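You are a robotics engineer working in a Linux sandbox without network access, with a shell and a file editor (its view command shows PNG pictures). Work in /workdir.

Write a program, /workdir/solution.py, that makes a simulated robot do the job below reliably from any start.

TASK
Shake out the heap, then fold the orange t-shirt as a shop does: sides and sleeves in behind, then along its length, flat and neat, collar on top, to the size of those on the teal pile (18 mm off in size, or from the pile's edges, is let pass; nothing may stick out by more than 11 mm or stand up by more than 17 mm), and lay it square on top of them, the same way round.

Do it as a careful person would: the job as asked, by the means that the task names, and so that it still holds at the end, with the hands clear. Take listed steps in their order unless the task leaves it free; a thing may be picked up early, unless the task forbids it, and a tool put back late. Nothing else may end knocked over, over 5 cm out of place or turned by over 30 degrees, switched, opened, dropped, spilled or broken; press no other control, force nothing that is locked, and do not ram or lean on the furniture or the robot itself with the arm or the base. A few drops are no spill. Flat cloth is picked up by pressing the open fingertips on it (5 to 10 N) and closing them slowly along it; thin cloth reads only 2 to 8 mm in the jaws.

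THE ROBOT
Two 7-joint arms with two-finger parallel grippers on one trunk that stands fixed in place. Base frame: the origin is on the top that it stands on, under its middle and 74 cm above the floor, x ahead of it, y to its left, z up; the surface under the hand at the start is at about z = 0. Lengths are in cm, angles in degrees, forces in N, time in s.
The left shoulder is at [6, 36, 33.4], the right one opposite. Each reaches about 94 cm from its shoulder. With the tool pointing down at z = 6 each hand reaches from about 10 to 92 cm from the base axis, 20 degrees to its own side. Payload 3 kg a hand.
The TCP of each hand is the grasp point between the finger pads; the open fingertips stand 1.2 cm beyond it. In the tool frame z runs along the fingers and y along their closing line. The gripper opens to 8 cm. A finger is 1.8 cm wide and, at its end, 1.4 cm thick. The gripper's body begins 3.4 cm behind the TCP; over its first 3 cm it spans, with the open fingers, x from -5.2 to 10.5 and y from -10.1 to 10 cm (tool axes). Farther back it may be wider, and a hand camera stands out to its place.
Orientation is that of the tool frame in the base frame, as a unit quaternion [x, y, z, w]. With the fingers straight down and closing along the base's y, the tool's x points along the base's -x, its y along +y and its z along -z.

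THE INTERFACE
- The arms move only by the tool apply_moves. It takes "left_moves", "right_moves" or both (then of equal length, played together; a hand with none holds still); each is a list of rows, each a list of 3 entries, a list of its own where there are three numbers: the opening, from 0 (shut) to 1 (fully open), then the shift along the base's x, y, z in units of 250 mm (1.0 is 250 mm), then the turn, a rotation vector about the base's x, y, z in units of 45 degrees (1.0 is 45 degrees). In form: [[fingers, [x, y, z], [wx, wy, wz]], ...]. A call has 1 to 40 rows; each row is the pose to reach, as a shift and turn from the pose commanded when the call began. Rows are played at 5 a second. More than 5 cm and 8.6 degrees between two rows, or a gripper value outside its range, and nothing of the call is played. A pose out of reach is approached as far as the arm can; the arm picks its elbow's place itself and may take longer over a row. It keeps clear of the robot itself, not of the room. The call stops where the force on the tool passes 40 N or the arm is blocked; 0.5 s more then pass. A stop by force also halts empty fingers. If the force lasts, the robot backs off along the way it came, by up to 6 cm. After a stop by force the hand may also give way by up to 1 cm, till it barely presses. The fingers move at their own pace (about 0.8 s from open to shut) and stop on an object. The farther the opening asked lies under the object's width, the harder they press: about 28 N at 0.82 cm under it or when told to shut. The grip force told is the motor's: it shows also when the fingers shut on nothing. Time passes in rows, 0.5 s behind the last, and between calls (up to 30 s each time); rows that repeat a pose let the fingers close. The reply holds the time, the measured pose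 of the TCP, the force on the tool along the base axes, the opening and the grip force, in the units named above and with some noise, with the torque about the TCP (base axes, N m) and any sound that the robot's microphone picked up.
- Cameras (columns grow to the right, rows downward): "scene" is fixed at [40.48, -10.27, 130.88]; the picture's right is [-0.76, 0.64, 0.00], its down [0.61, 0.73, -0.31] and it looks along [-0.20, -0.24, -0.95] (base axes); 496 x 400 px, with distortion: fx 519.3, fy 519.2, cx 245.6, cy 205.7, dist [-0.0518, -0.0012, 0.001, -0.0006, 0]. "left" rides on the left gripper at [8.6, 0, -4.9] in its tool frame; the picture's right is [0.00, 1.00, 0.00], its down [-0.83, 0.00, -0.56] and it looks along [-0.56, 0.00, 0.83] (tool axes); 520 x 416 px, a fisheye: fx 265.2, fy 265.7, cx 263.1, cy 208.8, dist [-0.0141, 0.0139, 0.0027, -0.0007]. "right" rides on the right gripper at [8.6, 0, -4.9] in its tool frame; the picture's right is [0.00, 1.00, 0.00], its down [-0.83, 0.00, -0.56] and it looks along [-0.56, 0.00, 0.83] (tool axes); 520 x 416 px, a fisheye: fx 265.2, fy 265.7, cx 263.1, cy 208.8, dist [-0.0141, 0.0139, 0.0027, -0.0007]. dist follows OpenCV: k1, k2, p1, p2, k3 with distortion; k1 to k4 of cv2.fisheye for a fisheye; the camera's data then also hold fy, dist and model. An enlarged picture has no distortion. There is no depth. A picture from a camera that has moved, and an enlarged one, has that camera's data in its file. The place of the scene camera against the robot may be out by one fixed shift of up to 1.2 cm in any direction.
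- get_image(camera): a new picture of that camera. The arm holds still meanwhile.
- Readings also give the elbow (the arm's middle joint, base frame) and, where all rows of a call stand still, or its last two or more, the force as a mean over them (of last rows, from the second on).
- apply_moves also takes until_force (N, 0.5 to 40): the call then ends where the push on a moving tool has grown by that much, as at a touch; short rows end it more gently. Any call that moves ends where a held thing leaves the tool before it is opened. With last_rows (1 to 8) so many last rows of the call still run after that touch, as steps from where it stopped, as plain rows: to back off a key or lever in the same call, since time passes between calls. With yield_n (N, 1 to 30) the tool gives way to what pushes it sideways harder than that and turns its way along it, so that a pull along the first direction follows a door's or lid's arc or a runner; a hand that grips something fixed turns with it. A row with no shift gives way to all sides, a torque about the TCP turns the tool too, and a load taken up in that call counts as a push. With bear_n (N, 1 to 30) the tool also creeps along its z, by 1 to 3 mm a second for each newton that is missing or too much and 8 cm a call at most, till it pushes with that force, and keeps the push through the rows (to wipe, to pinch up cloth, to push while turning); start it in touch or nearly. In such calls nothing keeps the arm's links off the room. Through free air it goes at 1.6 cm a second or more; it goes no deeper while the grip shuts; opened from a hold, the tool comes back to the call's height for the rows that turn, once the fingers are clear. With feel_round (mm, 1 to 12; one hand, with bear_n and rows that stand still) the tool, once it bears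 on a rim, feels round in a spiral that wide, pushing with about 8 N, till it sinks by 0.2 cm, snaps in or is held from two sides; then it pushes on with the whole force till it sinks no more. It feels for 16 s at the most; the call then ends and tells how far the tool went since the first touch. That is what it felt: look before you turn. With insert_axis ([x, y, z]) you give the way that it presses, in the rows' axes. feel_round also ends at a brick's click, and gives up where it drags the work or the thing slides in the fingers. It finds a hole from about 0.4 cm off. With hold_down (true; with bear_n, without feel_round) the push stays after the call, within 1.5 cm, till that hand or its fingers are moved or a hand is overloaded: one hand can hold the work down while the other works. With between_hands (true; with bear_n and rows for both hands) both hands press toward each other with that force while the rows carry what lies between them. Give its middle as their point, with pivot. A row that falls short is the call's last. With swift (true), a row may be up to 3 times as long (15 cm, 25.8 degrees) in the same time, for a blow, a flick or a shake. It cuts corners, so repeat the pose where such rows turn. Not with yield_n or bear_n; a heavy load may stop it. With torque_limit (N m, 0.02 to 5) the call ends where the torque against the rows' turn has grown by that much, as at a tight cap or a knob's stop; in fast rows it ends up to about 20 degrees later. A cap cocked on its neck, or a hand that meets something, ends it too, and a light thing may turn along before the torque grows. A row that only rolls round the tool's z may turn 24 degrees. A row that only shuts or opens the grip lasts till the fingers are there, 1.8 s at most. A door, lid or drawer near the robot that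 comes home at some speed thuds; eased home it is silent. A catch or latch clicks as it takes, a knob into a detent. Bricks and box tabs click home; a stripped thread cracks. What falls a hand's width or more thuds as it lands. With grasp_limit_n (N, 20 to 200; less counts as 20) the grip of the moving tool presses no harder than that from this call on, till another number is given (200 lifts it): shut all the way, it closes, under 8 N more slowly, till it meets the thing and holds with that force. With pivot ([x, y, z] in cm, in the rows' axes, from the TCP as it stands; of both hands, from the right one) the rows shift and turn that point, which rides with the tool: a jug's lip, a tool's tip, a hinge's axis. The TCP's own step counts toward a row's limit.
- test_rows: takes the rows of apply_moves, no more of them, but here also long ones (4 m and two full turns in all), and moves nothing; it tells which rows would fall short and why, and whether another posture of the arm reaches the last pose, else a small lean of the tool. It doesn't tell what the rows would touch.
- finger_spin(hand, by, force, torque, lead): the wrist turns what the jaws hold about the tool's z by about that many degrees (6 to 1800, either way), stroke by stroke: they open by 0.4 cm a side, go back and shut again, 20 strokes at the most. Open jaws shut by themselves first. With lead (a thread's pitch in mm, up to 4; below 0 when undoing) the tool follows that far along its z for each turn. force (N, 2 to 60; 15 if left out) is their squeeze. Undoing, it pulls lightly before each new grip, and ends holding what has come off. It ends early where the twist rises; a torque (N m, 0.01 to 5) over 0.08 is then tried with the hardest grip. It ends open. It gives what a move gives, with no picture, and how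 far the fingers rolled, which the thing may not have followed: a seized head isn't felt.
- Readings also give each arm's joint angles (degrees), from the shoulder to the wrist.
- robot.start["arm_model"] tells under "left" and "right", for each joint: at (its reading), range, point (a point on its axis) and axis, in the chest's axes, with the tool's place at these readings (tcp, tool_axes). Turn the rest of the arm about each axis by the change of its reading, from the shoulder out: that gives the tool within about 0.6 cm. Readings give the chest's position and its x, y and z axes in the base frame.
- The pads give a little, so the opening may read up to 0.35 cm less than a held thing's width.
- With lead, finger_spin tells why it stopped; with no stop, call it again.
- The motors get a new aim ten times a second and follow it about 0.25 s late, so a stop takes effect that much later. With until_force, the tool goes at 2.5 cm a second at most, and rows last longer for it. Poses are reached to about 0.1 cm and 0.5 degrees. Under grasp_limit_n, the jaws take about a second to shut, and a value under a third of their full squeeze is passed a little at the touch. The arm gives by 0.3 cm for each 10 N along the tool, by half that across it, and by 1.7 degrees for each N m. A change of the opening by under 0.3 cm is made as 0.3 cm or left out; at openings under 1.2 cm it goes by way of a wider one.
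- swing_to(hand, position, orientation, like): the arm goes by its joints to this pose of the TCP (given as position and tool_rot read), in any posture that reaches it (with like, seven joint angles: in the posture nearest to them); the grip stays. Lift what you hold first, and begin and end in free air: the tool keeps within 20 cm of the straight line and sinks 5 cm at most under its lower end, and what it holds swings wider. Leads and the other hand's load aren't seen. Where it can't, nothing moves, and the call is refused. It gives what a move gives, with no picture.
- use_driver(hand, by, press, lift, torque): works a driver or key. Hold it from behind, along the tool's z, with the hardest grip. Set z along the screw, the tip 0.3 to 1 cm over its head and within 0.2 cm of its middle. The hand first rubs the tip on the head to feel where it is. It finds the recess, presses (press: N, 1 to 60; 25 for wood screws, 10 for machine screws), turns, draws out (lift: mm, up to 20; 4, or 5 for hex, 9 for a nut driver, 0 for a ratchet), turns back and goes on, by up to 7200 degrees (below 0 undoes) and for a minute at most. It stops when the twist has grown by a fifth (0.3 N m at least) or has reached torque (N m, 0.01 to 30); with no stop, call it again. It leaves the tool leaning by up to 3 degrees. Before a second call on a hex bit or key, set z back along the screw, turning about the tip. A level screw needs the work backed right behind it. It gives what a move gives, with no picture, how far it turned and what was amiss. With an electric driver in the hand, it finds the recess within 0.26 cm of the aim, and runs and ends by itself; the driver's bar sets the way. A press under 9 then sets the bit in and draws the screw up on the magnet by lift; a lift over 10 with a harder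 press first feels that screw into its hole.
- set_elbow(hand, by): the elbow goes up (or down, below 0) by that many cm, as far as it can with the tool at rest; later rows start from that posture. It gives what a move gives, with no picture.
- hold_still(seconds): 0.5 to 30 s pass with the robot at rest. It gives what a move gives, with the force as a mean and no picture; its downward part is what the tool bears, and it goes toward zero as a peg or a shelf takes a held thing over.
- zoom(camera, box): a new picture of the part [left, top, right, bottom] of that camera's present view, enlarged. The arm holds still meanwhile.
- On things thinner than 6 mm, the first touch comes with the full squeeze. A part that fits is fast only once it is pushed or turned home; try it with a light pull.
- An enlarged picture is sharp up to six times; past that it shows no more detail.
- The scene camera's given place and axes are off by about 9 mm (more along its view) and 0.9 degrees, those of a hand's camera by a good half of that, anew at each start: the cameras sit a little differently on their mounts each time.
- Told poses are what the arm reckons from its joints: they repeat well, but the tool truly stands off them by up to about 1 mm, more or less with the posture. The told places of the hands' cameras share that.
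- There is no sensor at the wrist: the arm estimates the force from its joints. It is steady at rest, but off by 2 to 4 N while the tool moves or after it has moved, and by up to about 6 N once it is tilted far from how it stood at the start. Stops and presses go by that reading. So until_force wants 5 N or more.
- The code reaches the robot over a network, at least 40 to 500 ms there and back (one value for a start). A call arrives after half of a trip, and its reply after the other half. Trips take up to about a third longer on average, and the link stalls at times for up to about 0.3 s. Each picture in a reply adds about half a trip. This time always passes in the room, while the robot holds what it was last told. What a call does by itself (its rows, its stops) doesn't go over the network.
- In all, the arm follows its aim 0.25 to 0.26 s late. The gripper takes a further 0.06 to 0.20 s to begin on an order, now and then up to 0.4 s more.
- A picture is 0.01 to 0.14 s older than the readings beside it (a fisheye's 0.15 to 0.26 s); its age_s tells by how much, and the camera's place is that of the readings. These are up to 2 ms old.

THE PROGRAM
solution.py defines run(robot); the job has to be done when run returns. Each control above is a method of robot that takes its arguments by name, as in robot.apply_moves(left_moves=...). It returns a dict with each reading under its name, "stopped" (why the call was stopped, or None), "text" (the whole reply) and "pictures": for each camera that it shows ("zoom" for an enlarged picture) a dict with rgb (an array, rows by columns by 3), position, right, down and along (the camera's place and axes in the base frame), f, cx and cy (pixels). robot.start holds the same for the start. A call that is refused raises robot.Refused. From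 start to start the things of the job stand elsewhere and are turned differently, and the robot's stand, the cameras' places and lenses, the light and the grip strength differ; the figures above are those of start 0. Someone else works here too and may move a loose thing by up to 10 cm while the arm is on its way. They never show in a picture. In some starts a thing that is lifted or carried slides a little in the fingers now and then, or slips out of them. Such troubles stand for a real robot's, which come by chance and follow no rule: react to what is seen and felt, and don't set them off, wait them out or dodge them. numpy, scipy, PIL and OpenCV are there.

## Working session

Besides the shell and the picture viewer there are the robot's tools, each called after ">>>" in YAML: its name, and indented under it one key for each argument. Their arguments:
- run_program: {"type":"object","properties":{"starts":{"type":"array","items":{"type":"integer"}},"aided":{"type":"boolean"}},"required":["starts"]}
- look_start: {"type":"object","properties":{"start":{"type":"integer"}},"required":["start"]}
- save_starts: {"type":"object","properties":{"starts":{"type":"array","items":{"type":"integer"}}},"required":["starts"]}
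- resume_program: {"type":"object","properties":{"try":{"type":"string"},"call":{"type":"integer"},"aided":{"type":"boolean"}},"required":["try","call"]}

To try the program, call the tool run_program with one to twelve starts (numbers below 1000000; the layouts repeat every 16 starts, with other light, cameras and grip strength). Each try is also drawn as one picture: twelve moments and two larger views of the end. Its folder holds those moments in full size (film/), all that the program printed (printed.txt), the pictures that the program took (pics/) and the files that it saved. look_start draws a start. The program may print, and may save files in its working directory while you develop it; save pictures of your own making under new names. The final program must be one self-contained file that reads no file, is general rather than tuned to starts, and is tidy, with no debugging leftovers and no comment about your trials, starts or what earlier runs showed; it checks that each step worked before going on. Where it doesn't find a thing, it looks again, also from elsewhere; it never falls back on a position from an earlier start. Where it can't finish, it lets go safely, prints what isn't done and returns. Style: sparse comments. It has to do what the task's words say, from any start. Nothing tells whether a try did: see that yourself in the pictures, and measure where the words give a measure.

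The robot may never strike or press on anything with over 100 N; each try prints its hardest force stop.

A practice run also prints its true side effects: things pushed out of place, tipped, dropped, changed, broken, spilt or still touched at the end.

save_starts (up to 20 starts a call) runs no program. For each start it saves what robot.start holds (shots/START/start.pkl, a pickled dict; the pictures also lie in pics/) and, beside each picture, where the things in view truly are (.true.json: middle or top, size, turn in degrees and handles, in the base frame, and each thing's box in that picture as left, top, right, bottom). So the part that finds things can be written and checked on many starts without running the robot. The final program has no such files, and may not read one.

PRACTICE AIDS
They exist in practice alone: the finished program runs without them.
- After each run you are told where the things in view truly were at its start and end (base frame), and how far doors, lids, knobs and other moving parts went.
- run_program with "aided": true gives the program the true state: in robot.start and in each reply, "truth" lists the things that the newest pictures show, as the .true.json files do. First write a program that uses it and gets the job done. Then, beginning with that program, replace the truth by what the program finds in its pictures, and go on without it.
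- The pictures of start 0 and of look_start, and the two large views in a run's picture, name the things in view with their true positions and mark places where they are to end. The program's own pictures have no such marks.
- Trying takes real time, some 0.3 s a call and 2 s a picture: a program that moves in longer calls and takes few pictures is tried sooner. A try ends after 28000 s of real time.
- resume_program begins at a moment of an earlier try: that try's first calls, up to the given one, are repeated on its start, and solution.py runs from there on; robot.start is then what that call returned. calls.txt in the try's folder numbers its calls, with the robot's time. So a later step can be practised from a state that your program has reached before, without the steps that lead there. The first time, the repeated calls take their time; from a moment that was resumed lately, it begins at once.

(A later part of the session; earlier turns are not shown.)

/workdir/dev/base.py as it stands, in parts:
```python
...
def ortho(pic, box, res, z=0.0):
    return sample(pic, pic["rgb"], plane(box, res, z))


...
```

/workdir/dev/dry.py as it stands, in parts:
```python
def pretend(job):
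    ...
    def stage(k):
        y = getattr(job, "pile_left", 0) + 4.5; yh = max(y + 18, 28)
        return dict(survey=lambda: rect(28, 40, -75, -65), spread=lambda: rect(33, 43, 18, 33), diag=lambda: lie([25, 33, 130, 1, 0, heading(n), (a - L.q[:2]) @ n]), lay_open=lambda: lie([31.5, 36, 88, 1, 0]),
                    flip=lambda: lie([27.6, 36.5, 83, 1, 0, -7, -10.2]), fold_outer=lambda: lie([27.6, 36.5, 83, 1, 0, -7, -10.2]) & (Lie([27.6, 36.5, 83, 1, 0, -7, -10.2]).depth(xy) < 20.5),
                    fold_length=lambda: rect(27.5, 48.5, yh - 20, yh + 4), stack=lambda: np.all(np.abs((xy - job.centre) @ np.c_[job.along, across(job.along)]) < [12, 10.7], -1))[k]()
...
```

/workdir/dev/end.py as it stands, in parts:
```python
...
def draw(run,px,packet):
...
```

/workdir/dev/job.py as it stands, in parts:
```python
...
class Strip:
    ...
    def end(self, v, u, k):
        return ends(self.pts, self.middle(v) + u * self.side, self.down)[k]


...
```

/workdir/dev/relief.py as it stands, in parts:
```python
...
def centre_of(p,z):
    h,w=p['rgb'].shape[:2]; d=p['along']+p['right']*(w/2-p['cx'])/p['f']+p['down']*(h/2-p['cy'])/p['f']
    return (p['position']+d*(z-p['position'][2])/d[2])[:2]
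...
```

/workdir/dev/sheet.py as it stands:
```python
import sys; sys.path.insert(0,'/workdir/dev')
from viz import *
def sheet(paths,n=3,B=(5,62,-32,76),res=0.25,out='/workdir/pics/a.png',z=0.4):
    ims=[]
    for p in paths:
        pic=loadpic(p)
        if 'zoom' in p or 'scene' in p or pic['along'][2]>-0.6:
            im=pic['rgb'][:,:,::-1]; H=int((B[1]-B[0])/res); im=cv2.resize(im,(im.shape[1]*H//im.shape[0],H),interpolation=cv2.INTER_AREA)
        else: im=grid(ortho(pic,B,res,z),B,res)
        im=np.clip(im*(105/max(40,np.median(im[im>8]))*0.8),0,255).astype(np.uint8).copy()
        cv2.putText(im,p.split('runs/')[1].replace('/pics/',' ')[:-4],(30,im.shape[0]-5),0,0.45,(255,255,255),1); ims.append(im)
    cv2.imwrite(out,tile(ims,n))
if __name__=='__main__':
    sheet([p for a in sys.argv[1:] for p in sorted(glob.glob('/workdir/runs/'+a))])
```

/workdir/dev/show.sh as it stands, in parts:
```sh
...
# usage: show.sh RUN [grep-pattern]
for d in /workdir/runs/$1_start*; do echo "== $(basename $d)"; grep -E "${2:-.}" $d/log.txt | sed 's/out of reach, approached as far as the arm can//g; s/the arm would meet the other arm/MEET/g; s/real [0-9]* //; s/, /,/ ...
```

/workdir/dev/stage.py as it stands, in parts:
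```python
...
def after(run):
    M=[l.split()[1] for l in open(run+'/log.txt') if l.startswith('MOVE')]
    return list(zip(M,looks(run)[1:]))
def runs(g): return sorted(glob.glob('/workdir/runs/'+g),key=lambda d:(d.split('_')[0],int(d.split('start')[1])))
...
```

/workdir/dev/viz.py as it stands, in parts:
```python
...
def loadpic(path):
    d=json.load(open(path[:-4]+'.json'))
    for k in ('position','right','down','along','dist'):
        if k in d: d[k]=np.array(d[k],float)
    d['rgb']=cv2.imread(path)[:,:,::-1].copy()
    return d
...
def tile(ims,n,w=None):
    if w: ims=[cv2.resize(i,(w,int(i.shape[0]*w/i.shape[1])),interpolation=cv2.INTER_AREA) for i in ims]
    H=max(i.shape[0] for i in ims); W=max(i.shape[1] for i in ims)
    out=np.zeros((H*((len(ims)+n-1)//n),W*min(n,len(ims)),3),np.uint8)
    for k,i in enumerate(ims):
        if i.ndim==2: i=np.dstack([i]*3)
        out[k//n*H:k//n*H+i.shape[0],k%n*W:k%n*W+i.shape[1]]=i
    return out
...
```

View /workdir/pics/a.png

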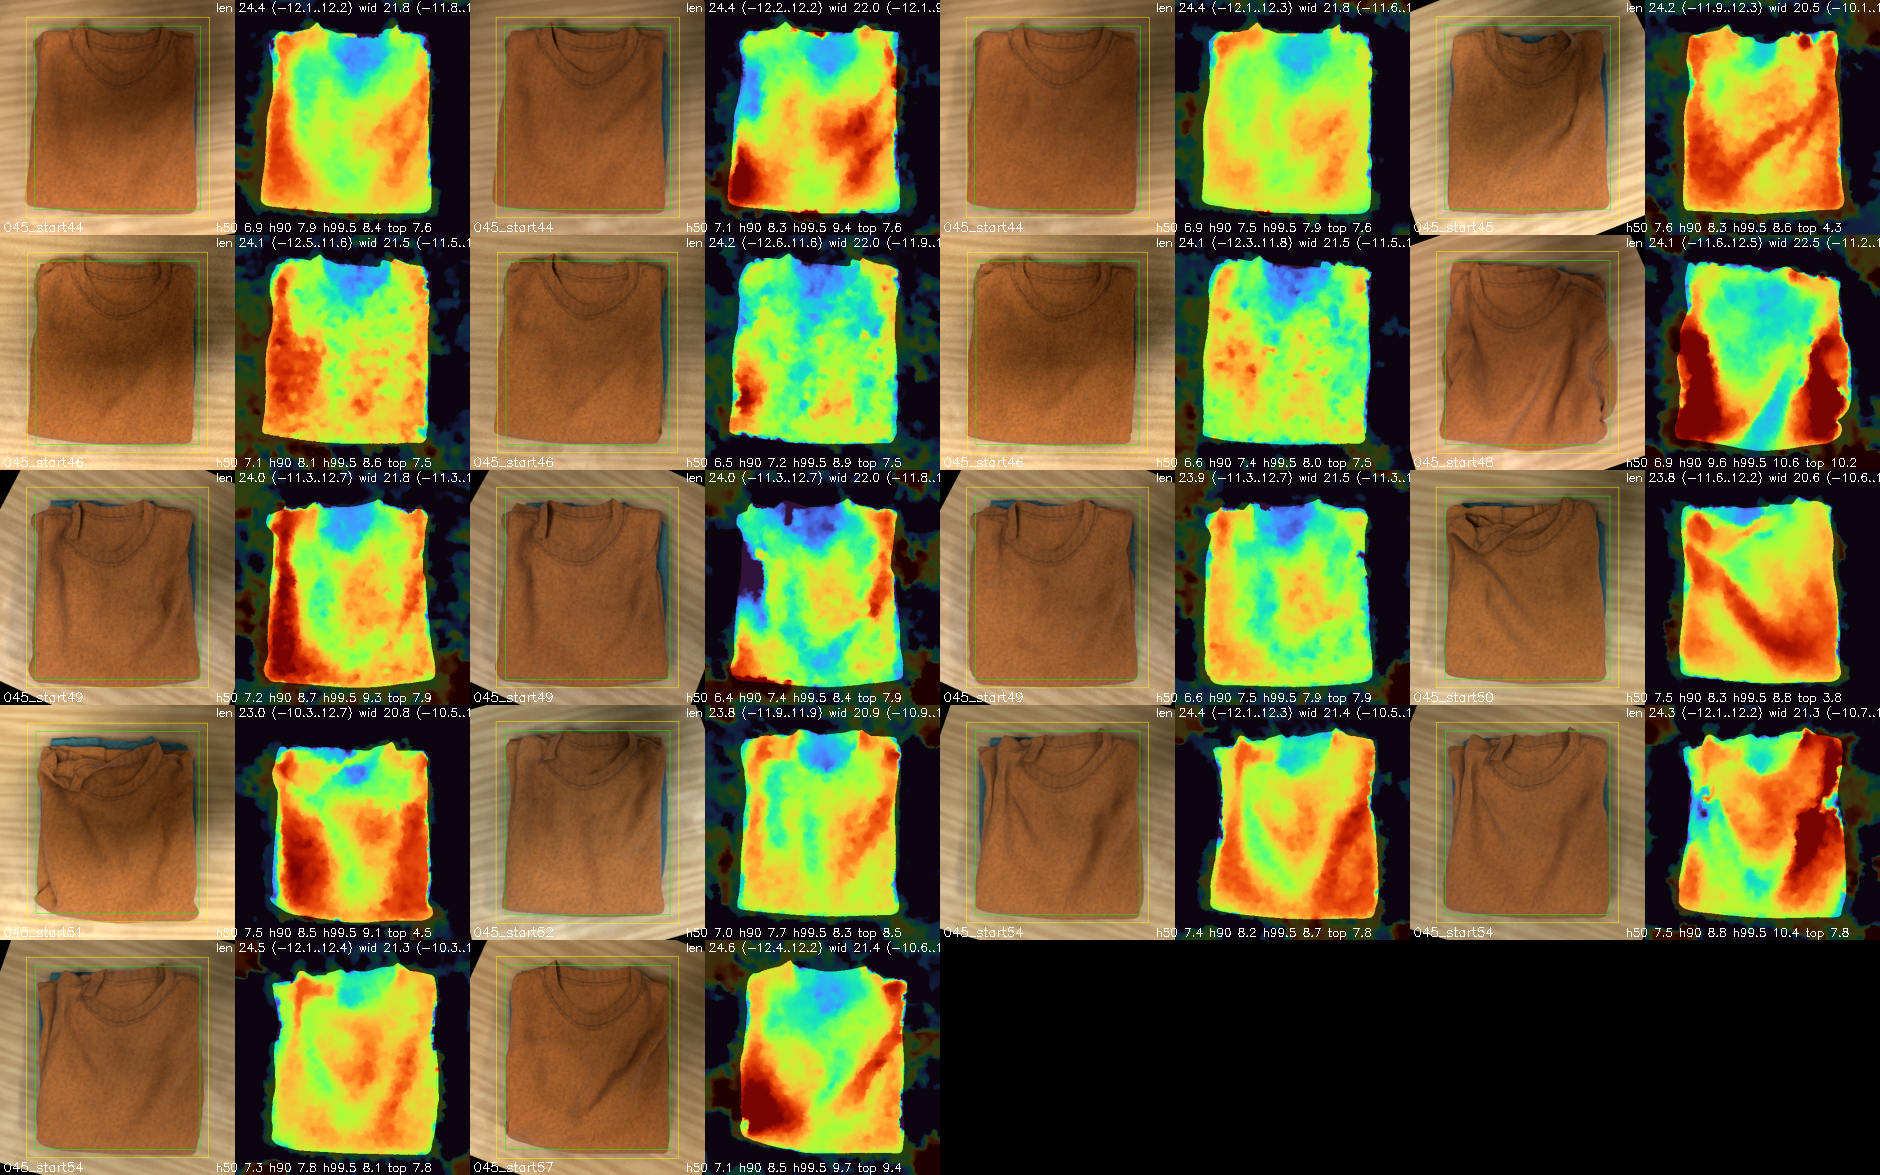

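```bash
cd /workdir/dev; grep -vE "joints|text" ../runs/045_start43/log.txt | sed 's/real [0-9]* //; s/, /,/g' | cut -c1-170 | head -52; python looks.py 045 43,51 6; cat looks.py
```

```text
layout 11
mount left [1.1,-1.1,-0.3]
mount right [0.6,-5.0,0.9]
   truth [[26.6,-38.1,0.3],[28.3,-46.6,2.0],[16.1,-47.0,0.1],[33.9,-40.0,0.1],[21.4,-54.7,0.3]] open 0.17 top 13.2
   truth [[26.6,-38.1,0.3],[28.3,-46.6,2.0],[16.1,-47.0,0.1],[33.9,-40.0,0.1],[21.4,-54.7,0.3]] open 0.17 top 13.2
   truth [[26.6,-38.1,0.3],[28.3,-46.6,2.0],[16.1,-47.0,0.1],[33.9,-40.0,0.1],[21.4,-54.7,0.3]] open 0.17 top 13.2
pile [30.2,-5.3] [23.3,20.8] 116.57 [9.7,2.8]
front 52.4 pile left 7.4
MOVE spread 9.3
spread from right [34.6,-40.4] (np.float64(16.0703702851697),np.float64(16.0)) 0.4
pinch 0.50 7 sim 22.5 L [42.0,52.0,45.0] 7.99 [2.8,-1.3,-1.4] R [34.4,-40.5,1.6] 0.4 [-0.4,0.6,1.8] 
lifted sim 23.8 L [42.0,52.0,45.0] 7.99 [2.7,-1.7,-1.3] R [34.4,-40.4,6.5] 0.4 [-1.2,0.8,-1.3] 
   truth [[33.6,24.7,29.2],[31.2,17.7,11.6],[44.8,22.0,14.3],[38.1,20.3,65.0],[39.0,28.1,38.3]] open 0.1 top 66.7
length 53.8
   truth [[31.9,18.6,2.2],[36.6,28.6,0.4],[44.0,30.7,0.1],[38.0,6.0,28.7],[36.2,15.2,4.9]] open 0.21 top 30.1
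tail [41.3,30.5] [42.3,29.1]
pinch 0.55 7 sim 50.6 L [42.4,29.0,1.6] 0.46 [1.4,1.3,6.7] R [38.0,6.0,29.8] 0.36 [0.3,1.8,-0.6] 
span 43.8
taut 49.8 [0.4,1.0,1.9]
shaken sim 64.2 L [48.9,60.8,44.6] 0.43 [-0.4,-3.3,-1.4] R [48.9,11.0,45.1] 0.36 [0.1,2.2,0.2] 
laid sim 70.4 L [21.8,60.5,2.7] 0.43 [0.0,-2.1,-2.7] R [16.5,11.0,3.0] 0.36 [1.7,3.2,0.5] 
   truth [[48.0,14.6,0.2],[53.9,48.1,1.1],[22.6,61.9,0.1],[13.8,17.4,1.3],[14.1,42.1,0.2]] open 0.76 top 3.9
lie [34.9,33.9,0.3,1.0,-0.0,83.4,-16.5] miss 0.11
MOVE spread 81.1
spread from right [46.7,16.2] (np.float64(-54.77781917484363),np.float64(10.0)) 0.4
pinch 0.50 7 sim 97.2 L [41.8,52.1,44.6] 7.99 [-0.1,-1.3,-1.2] R [46.8,16.4,1.5] 0.36 [-0.3,1.6,7.2] 
lifted sim 98.6 L [41.8,52.1,44.6] 7.99 [-0.3,-1.3,-1.3] R [46.6,16.3,6.0] 0.36 [0.3,1.7,-0.2] 
   truth [[37.9,22.2,66.6],[33.4,20.5,32.9],[32.6,10.8,10.5],[36.1,24.1,30.2],[44.2,13.7,16.8]] open 0.1 top 66.6
length 53.2
   truth [[37.9,8.4,29.1],[30.9,13.3,0.2],[37.1,25.3,0.1],[31.3,19.5,1.7],[46.4,28.4,0.2]] open 0.21 top 29.6
tail [36.4,33.9] [37.2,32.3]
pinch 0.55 7 sim 125.5 L [37.1,32.3,1.7] 0.66 [-1.8,-2.8,7.1] R [38.0,6.1,29.2] 0.36 [0.8,2.1,-0.9] 
span 43.2
taut 51.2 [0.2,0.3,1.0,2.0]
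shaken sim 139.6 L [49.0,62.2,44.8] 0.63 [1.1,-4.6,-2.4] R [49.0,11.1,45.1] 0.36 [0.0,3.0,0.1] 
laid sim 145.8 L [22.0,61.9,2.9] 0.63 [1.9,-3.5,-2.3] R [16.4,11.0,3.0] 0.36 [0.7,3.2,0.8] 
   truth [[12.5,11.3,0.2],[40.7,26.7,1.1],[25.7,59.7,1.4],[32.9,40.6,0.1],[28.1,56.9,2.2]] open 0.41 top 3.7
lie [14.4,38.5,92.6,1.0,-0.0,2.4,-0.1] miss 0.22
MOVE spread 155.4
spread from right [13.7,12.4] (np.float64(223.89978351845494),np.float64(10.0)) 0.4
SHORT sim 167.6 L [41.9,52.0,44.9] 7.99 [0.5,-3.8,-0.6] R [13.8,12.5,1.4] 0.36 [0.5,0.2,-0.7] stopped in row 4 (right hand): the force on the tool passed its limit 
pinch 0.50 7 sim 168.7 L [41.9,52.0,44.9] 7.99 [0.6,-3.8,-0.6] R [13.8,12.6,1.4] 0.36 [0.1,-0.1,-1.3] 
lifted sim 170.0 L [41.9,52.0,44.9] 7.99 [0.2,-4.0,-0.7] R [13.8,12.6,6.4] 0.36 [-0.2,1.0,-0.8] 
   truth [[38.2,22.3,65.9],[43.0,22.1,34.9],[39.0,11.2,11.4],[33.3,15.5,28.9],[42.9,13.8,17.9]] open 0.08 top 66.8
length 52.8
   truth [[38.0,8.2,28.0],[37.8,17.8,6.1],[35.2,26.8,0.1],[34.1,14.3,0.1],[45.5,25.5,0.2]] open 0.18 top 29.7
tail [38.1,33.8] [38.5,32.1]
pinch 0.55 7 sim 198.0 L [38.5,32.1,1.7] 0.69 [1.1,-0.1,6.8] R [38.0,6.0,28.8] 0.36 [-1.5,0.4,-0.1] 
span 42.8
taut 48.8 [0.2,1.1,2.4]
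shaken sim 209.9 L [49.0,59.6,44.8] 0.69 [1.9,-3.9,-0.8] R [48.9,11.0,45.1] 0.36 [0.1,4.2,-0.5] 
laid sim 216.1 L [21.9,59.2,2.8] 0.69 [1.4,-2.4,-0.6] R [16.4,11.0,3.1] 0.36 [0.2,2.8,0.6] 
import sys; sys.path.insert(0,'/workdir/dev')
from sheet import *
run=sys.argv[1]; starts=sys.argv[2].split(','); n=int(sys.argv[3]) if len(sys.argv)>3 else 6; last=len(sys.argv)>4
ims=[]; B=(10,60,0,68); res=0.27 if n>4 else 0.2
for s in starts:
    row=[]
    for p in sorted(glob.glob(f'/workdir/runs/{run}_start{s}/pics/*_left.png'))[1:]:
        pic=loadpic(p)
        if pic['position'][2]>45 and abs(pic['position'][1]-33)<3 and int(os.path.basename(p)[:3])>4:
            im=grid(ortho(pic,B,res,0.5),B,res)
            im=np.clip(im*(105/max(40,np.median(im[im>8]))*0.9),0,255).astype(np.uint8).copy()
            cv2.putText(im,s+':'+os.path.basename(p)[:3],(30,im.shape[0]-5),0,0.45,(255,255,255),1); row.append(im)
    row=row[-n:] if last else row[:n]
    ims+=row+[np.zeros((10,10,3),np.uint8)]*(n-len(row))
cv2.imwrite('/workdir/pics/a.png',tile(ims,n))
```

View /workdir/pics/a.png

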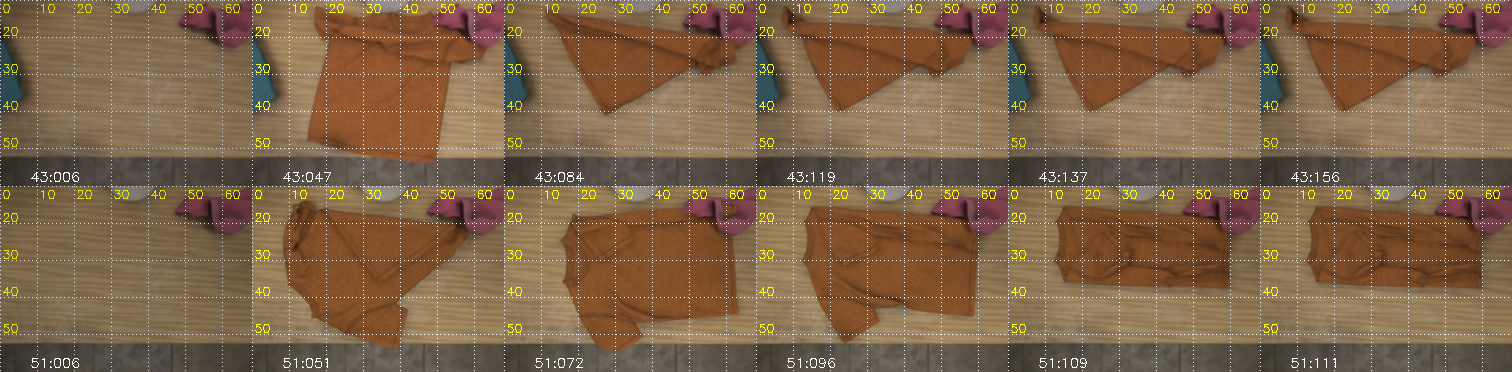

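```bash
cd /workdir/dev; python strip.py 4 440 '045_*'; cp ../pics/a.png ../pics/b.png; python - <<'EOF'
import sys; sys.path.insert(0,'/workdir/dev')
import end; from end import *
from stage import runs
ims=[]
orig=end.pairs
for run in runs('045_*'):
    P=orig(run); PP=[p for p in P if 3<centre_of(p[1],2)[1]<28]
    for p in PP[:1]:
        end.pairs=lambda r:[p]
        ims.append(end.draw(run,235,True))
cv2.imwrite('/workdir/pics/a.png',tile(ims,4))
EOF
```

```text
045_start44 w 20.3 19.3 h50 1.4 max 4.3
045_start45 w 19.9 18.6 h50 1.6 max 5.6
045_start46 w 20.3 19.8 h50 1.4 max 4.2
045_start48 w 20.1 18.4 h50 1.7 max 4.1
045_start49 w 20.8 20.0 h50 1.2 max 4.1
045_start50 w 19.0 19.2 h50 1.4 max 4.6
045_start51 w 21.2 18.7 h50 1.4 max 4.8
045_start52 w 20.6 19.0 h50 1.6 max 4.8
045_start53 w 21.3 18.8 h50 1.8 max 5.1
045_start54 w 20.7 19.0 h50 1.5 max 4.5
045_start57 w 20.5 19.2 h50 1.6 max 4.3
045_start44 len 23.9 (-11.9..12.1) wid 21.5 (-10.7..10.8) h50 3.0 h90 3.9 h99.5 4.5 top  pile (23.1, 20.6)
045_start45 len 22.4 (-10.3..12.2) wid 20.2 (-10.0..10.1) h50 3.1 h90 4.1 h99.5 4.5 top  pile (23.1, 20.6)
045_start46 len 24.1 (-11.9..12.2) wid 21.1 (-10.5..10.6) h50 2.5 h90 3.5 h99.5 4.2 top  pile (23.1, 20.6)
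045_start48 len 23.9 (-11.0..12.8) wid 24.0 (-12.1..11.9) h50 2.9 h90 5.6 h99.5 6.5 top  pile (23.1, 20.6)
045_start49 len 23.5 (-11.2..12.3) wid 21.7 (-10.8..10.9) h50 3.0 h90 4.0 h99.5 4.9 top  pile (23.1, 20.6)
045_start50 len 24.0 (-11.8..12.2) wid 20.2 (-10.0..10.3) h50 3.5 h90 4.7 h99.5 5.3 top  pile (23.1, 20.6)
045_start51 len 22.1 (-10.0..12.1) wid 20.6 (-10.2..10.4) h50 3.6 h90 4.6 h99.5 5.1 top  pile (23.1, 20.6)
045_start52 len 23.0 (-10.9..12.1) wid 20.3 (-10.1..10.2) h50 3.1 h90 3.8 h99.5 4.4 top  pile (23.1, 20.6)
045_start53 len 22.5 (-10.0..12.5) wid 22.1 (-11.0..11.0) h50 3.7 h90 5.1 h99.5 6.2 top  pile (23.1, 20.6)
045_start54 len 23.1 (-11.1..12.0) wid 20.9 (-10.6..10.4) h50 3.6 h90 4.2 h99.5 5.4 top  pile (23.1, 20.6)
045_start57 len 23.3 (-11.2..12.1) wid 21.2 (-10.4..10.8) h50 2.8 h90 4.5 h99.5 6.0 top  pile (23.1, 20.6)
```

View /workdir/pics/b.png

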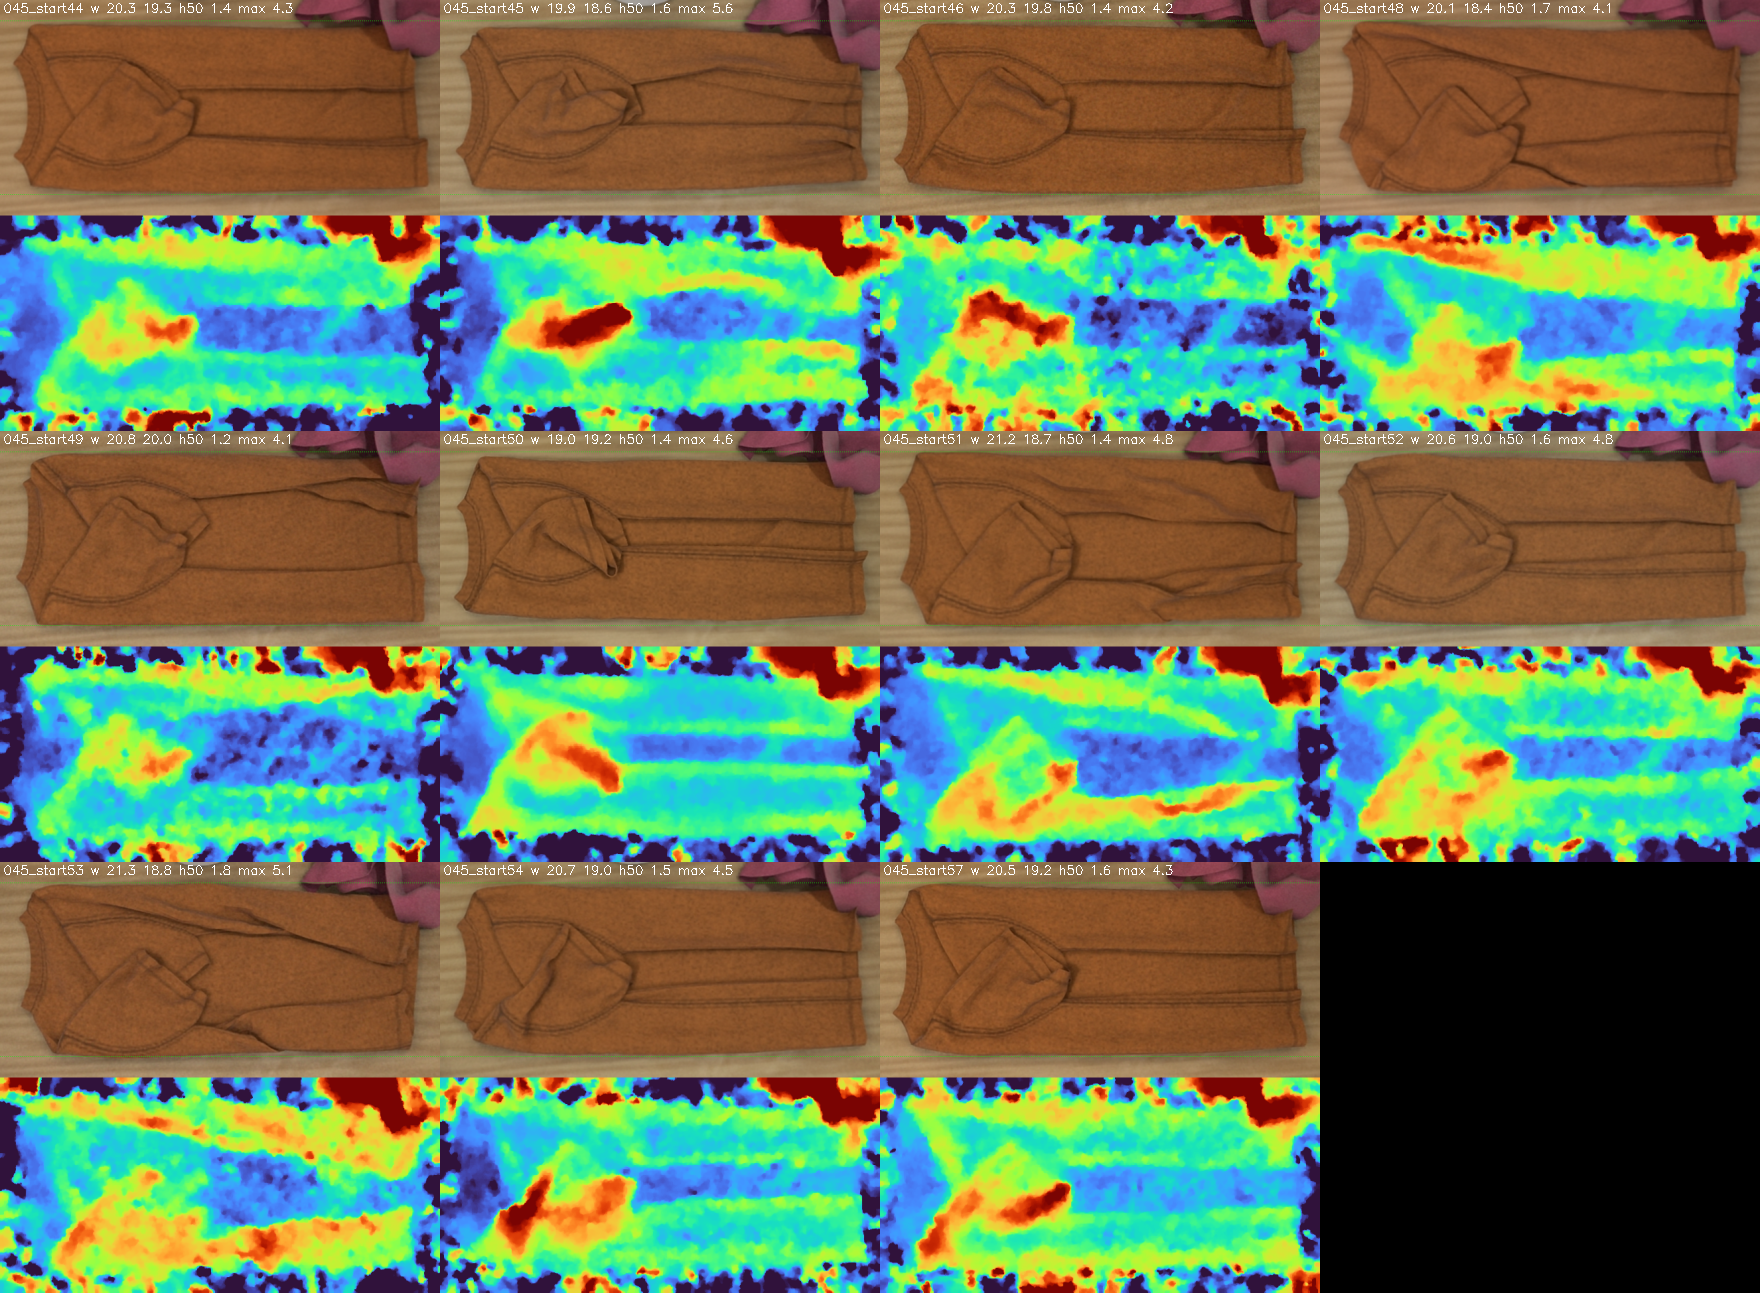

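View /workdir/pics/a.png

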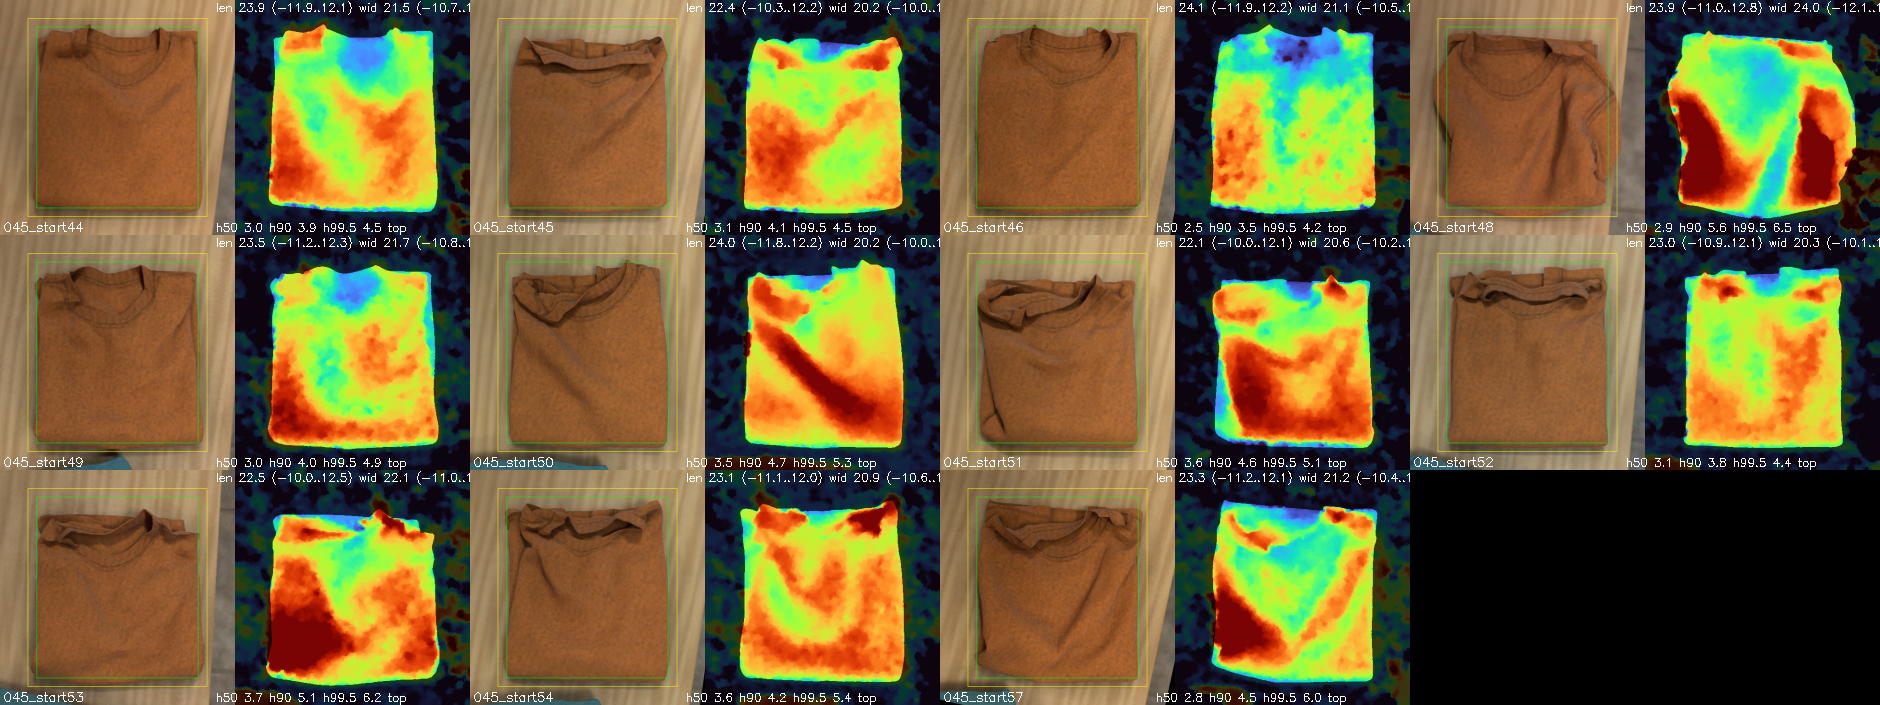

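```bash
cd /workdir/dev; python - <<'EOF'
import sys; sys.path.insert(0,'/workdir/dev')
from stage import *
ims=[]; B=(11,57,6,68); res=0.2
for s in (48,53,52,57):
    run=f'/workdir/runs/045_start{s}'
    A=[(m,p) for m,p in after(run) if m in('lay_open','flip')][:6]
    for m,p in A:
        im=ortho(loadpic(p),B,res,0.5); im=np.clip(im*(105/max(40,np.median(im[im>8]))*1.05),0,255).astype(np.uint8); im=np.ascontiguousarray(im[...,::-1])
        cv2.putText(im,f'{s} {m}',(3,im.shape[0]-5),0,0.45,(255,255,255),1); ims.append(im)
cv2.imwrite('/workdir/pics/a.png',tile(ims,6))
EOF
for s in 48 53; do grep -E "MOVE|pinch|edge|lifted|taut|span|far half|flip grips|corner" ../runs/045_start$s/log.txt | sed 's/real [0-9]* //; s/, /,/g; s/np.float64//g' | awk '/^(pinch|edge|lifted)/{gsub(/ \[[-0-9.,]*\] R/," R"); sub(/ \[[-0-9.,]*\] *$/,"")} {print}' | cut -c1-130 | sed -n 7,50p; done
```

```text
MOVE lay_open 77.1
pinch 0.46 7 sim 90.5 L [21.8,58.6,1.5] 0.36 R [47.3,26.4,1.4] 0.78
lifted sim 92.0 L [21.7,58.5,6.2] 0.34 R [47.3,26.2,5.8] 0.32
span 37.43
taut 43.43 [-0.1,0.1,2.0]
far half [28.0,38.7,94.6,1.0,-0.0] miss 0.02
MOVE flip 118.9
corner [42.0,63.4] [-15.9,47.4]
flip grips [39.9,20.4] [36.6,62.6] {'right': ((94.41861938545685),(0.0)),'left': ((4.41861938545685),0)}
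edge sim 128.5 L [37.0,59.8,1.5] 0.32 R [39.9,20.3,12.5] 4.01
pinch 0.50 7 sim 132.9 L [37.0,59.8,1.5] 0.32 R [39.9,20.4,1.5] 0.36
lifted sim 134.2 L [36.9,59.8,6.5] 0.32 R [39.9,20.3,6.1] 0.36
span 37.77
taut 43.77 [-0.1,0.4,2.3]
far half [24.8,36.7,83.7,1.0,-0.0] miss 0.03
MOVE lay_open 162.2
pinch 0.46 7 sim 174.5 L [43.5,57.7,1.4] 0.25 R [37.0,17.1,1.5] 0.82
lifted sim 175.9 L [43.4,57.7,6.2] 0.25 R [36.9,16.9,6.0] 0.34
span 38.17
taut 44.17 [0.3,1.3,3.7]
far half [29.2,37.1,84.0,1.0,-0.0] miss 0.02
MOVE flip 204.8
corner [48.6,58.1] [-16.9,46.6]
flip grips [37.5,16.3] [43.4,59.3] {'right': ((82.15301875069915),(0.0)),'left': ((-7.846981249300853),0)}
edge sim 213.5 L [43.0,56.7,1.5] 0.42 R [37.4,16.1,12.4] 3.99
pinch 0.50 7 sim 218.3 L [43.0,56.7,1.5] 0.4 R [37.5,16.4,1.4] 0.36
lifted sim 219.6 L [43.0,56.7,6.4] 0.4 R [37.5,16.3,6.1] 0.36
span 38.93
taut 44.93 [-0.1,0.5,2.6]
far half [24.0,37.3,85.7,1.0,-0.0] miss 0.04
MOVE lay_open 247.1
pinch 0.46 7 sim 259.9 L [42.6,58.0,1.5] 0.29 R [36.4,17.9,1.5] 0.42
lifted sim 261.2 L [42.5,58.0,6.3] 0.29 R [36.4,17.7,6.2] 0.42
span 37.56
taut 43.56 [0.0,0.4,2.1]
far half [29.4,38.1,83.1,1.0,-0.0] miss 0.04
MOVE flip 288.2
corner [49.2,57.9] [-17.1,45.9]
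flip grips [37.4,17.1] [44.1,59.5] {'right': ((81.02012527232247),(0.0)),'left': ((-8.979874727677512),0)}
edge sim 296.9 L [43.7,56.9,1.5] 0.34 R [37.4,17.1,12.4] 3.95
pinch 0.50 7 sim 305.1 L [43.7,56.9,1.5] 0.34 R [37.4,17.3,1.5] 0.47
lifted sim 306.5 L [43.6,56.9,6.4] 0.34 R [37.4,17.1,6.1] 0.47
span 38.45
taut 46.45 [-0.4,-0.2,1.4,5.0]
MOVE lay_open 89.3
pinch 0.46 7 sim 100.6 L [22.2,59.7,1.5] 0.27 R [47.4,26.7,1.5] 0.34
lifted sim 102.1 L [22.1,59.7,6.4] 0.27 R [47.4,26.6,6.1] 0.34
span 37.48
taut 43.48 [0.2,1.2,3.6]
far half [28.9,36.7,87.3,1.0,0.0] miss 0.01
MOVE flip 130.1
corner [45.3,60.0] [-15.3,47.8]
flip grips [38.7,17.0] [40.0,59.8] {'right': ((88.31538955258122),(0.0)),'left': ((-1.684610447418791),0)}
edge sim 139.8 L [39.9,57.1,1.5] 0.38 R [38.7,17.0,12.4] 3.95
pinch 0.50 7 sim 143.9 L [39.9,57.1,1.5] 0.38 R [38.8,17.1,1.5] 0.34
lifted sim 145.4 L [39.9,57.1,6.4] 0.38 R [38.8,17.0,6.1] 0.34
span 38.35
taut 44.35 [-0.1,0.8,3.9]
far half [25.1,37.4,86.5,1.0,-0.0] miss 0.01
MOVE lay_open 173.2
pinch 0.46 7 sim 183.6 L [42.2,59.4,1.5] 0.23 R [38.2,18.1,1.5] 0.3
lifted sim 185.1 L [42.2,59.4,6.3] 0.23 R [38.1,17.9,6.2] 0.3
span 38.58
taut 44.58 [0.1,0.7,2.8]
far half [30.1,37.3,85.3,1.0,-0.0] miss 0.01
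MOVE flip 214.9
corner [48.8,59.5] [-16.4,47.3]
flip grips [38.9,17.1] [43.5,60.2] {'right': ((83.87442016284437),(0.0)),'left': ((-6.125579837155627),0)}
edge sim 225.6 L [43.3,57.5,1.5] 0.3 R [38.9,17.1,12.3] 3.99
pinch 0.50 7 sim 234.9 L [43.3,57.5,1.5] 0.3 R [38.9,17.3,1.5] 0.42
lifted sim 237.2 L [43.3,57.5,6.4] 0.3 R [38.9,17.2,6.0] 0.38
span 38.78
taut 44.78 [0.1,1.0,3.7]
far half [24.4,36.4,87.3,1.0,-0.0] miss 0.05
MOVE lay_open 266.1
pinch 0.46 7 sim 280.0 L [42.3,57.3,1.5] 0.19 R [37.8,17.3,1.5] 0.34
lifted sim 281.5 L [42.2,57.3,6.4] 0.19 R [37.8,17.2,6.2] 0.34
span 37.42
taut 43.42 [0.0,0.4,1.8]
far half [28.7,37.7,84.0,1.0,-0.0] miss 0.03
MOVE flip 310.7
corner [48.4,57.7] [-17.3,45.7]
flip grips [37.0,17.1] [43.3,59.6] {'right': ((81.4772748070796),(0.0)),'left': ((-8.522725192920404),0)}
edge sim 322.0 L [43.0,57.0,1.5] 0.38 R [36.9,17.1,12.4] 3.99
pinch 0.50 7 sim 326.9 L [43.0,57.0,1.5] 0.38 R [37.0,17.2,1.5] 0.34
lifted sim 328.4 L [43.0,57.0,6.4] 0.34 R [36.9,17.0,6.2] 0.34
span 38.48
taut 44.48 [0.2,0.4,1.6]
```

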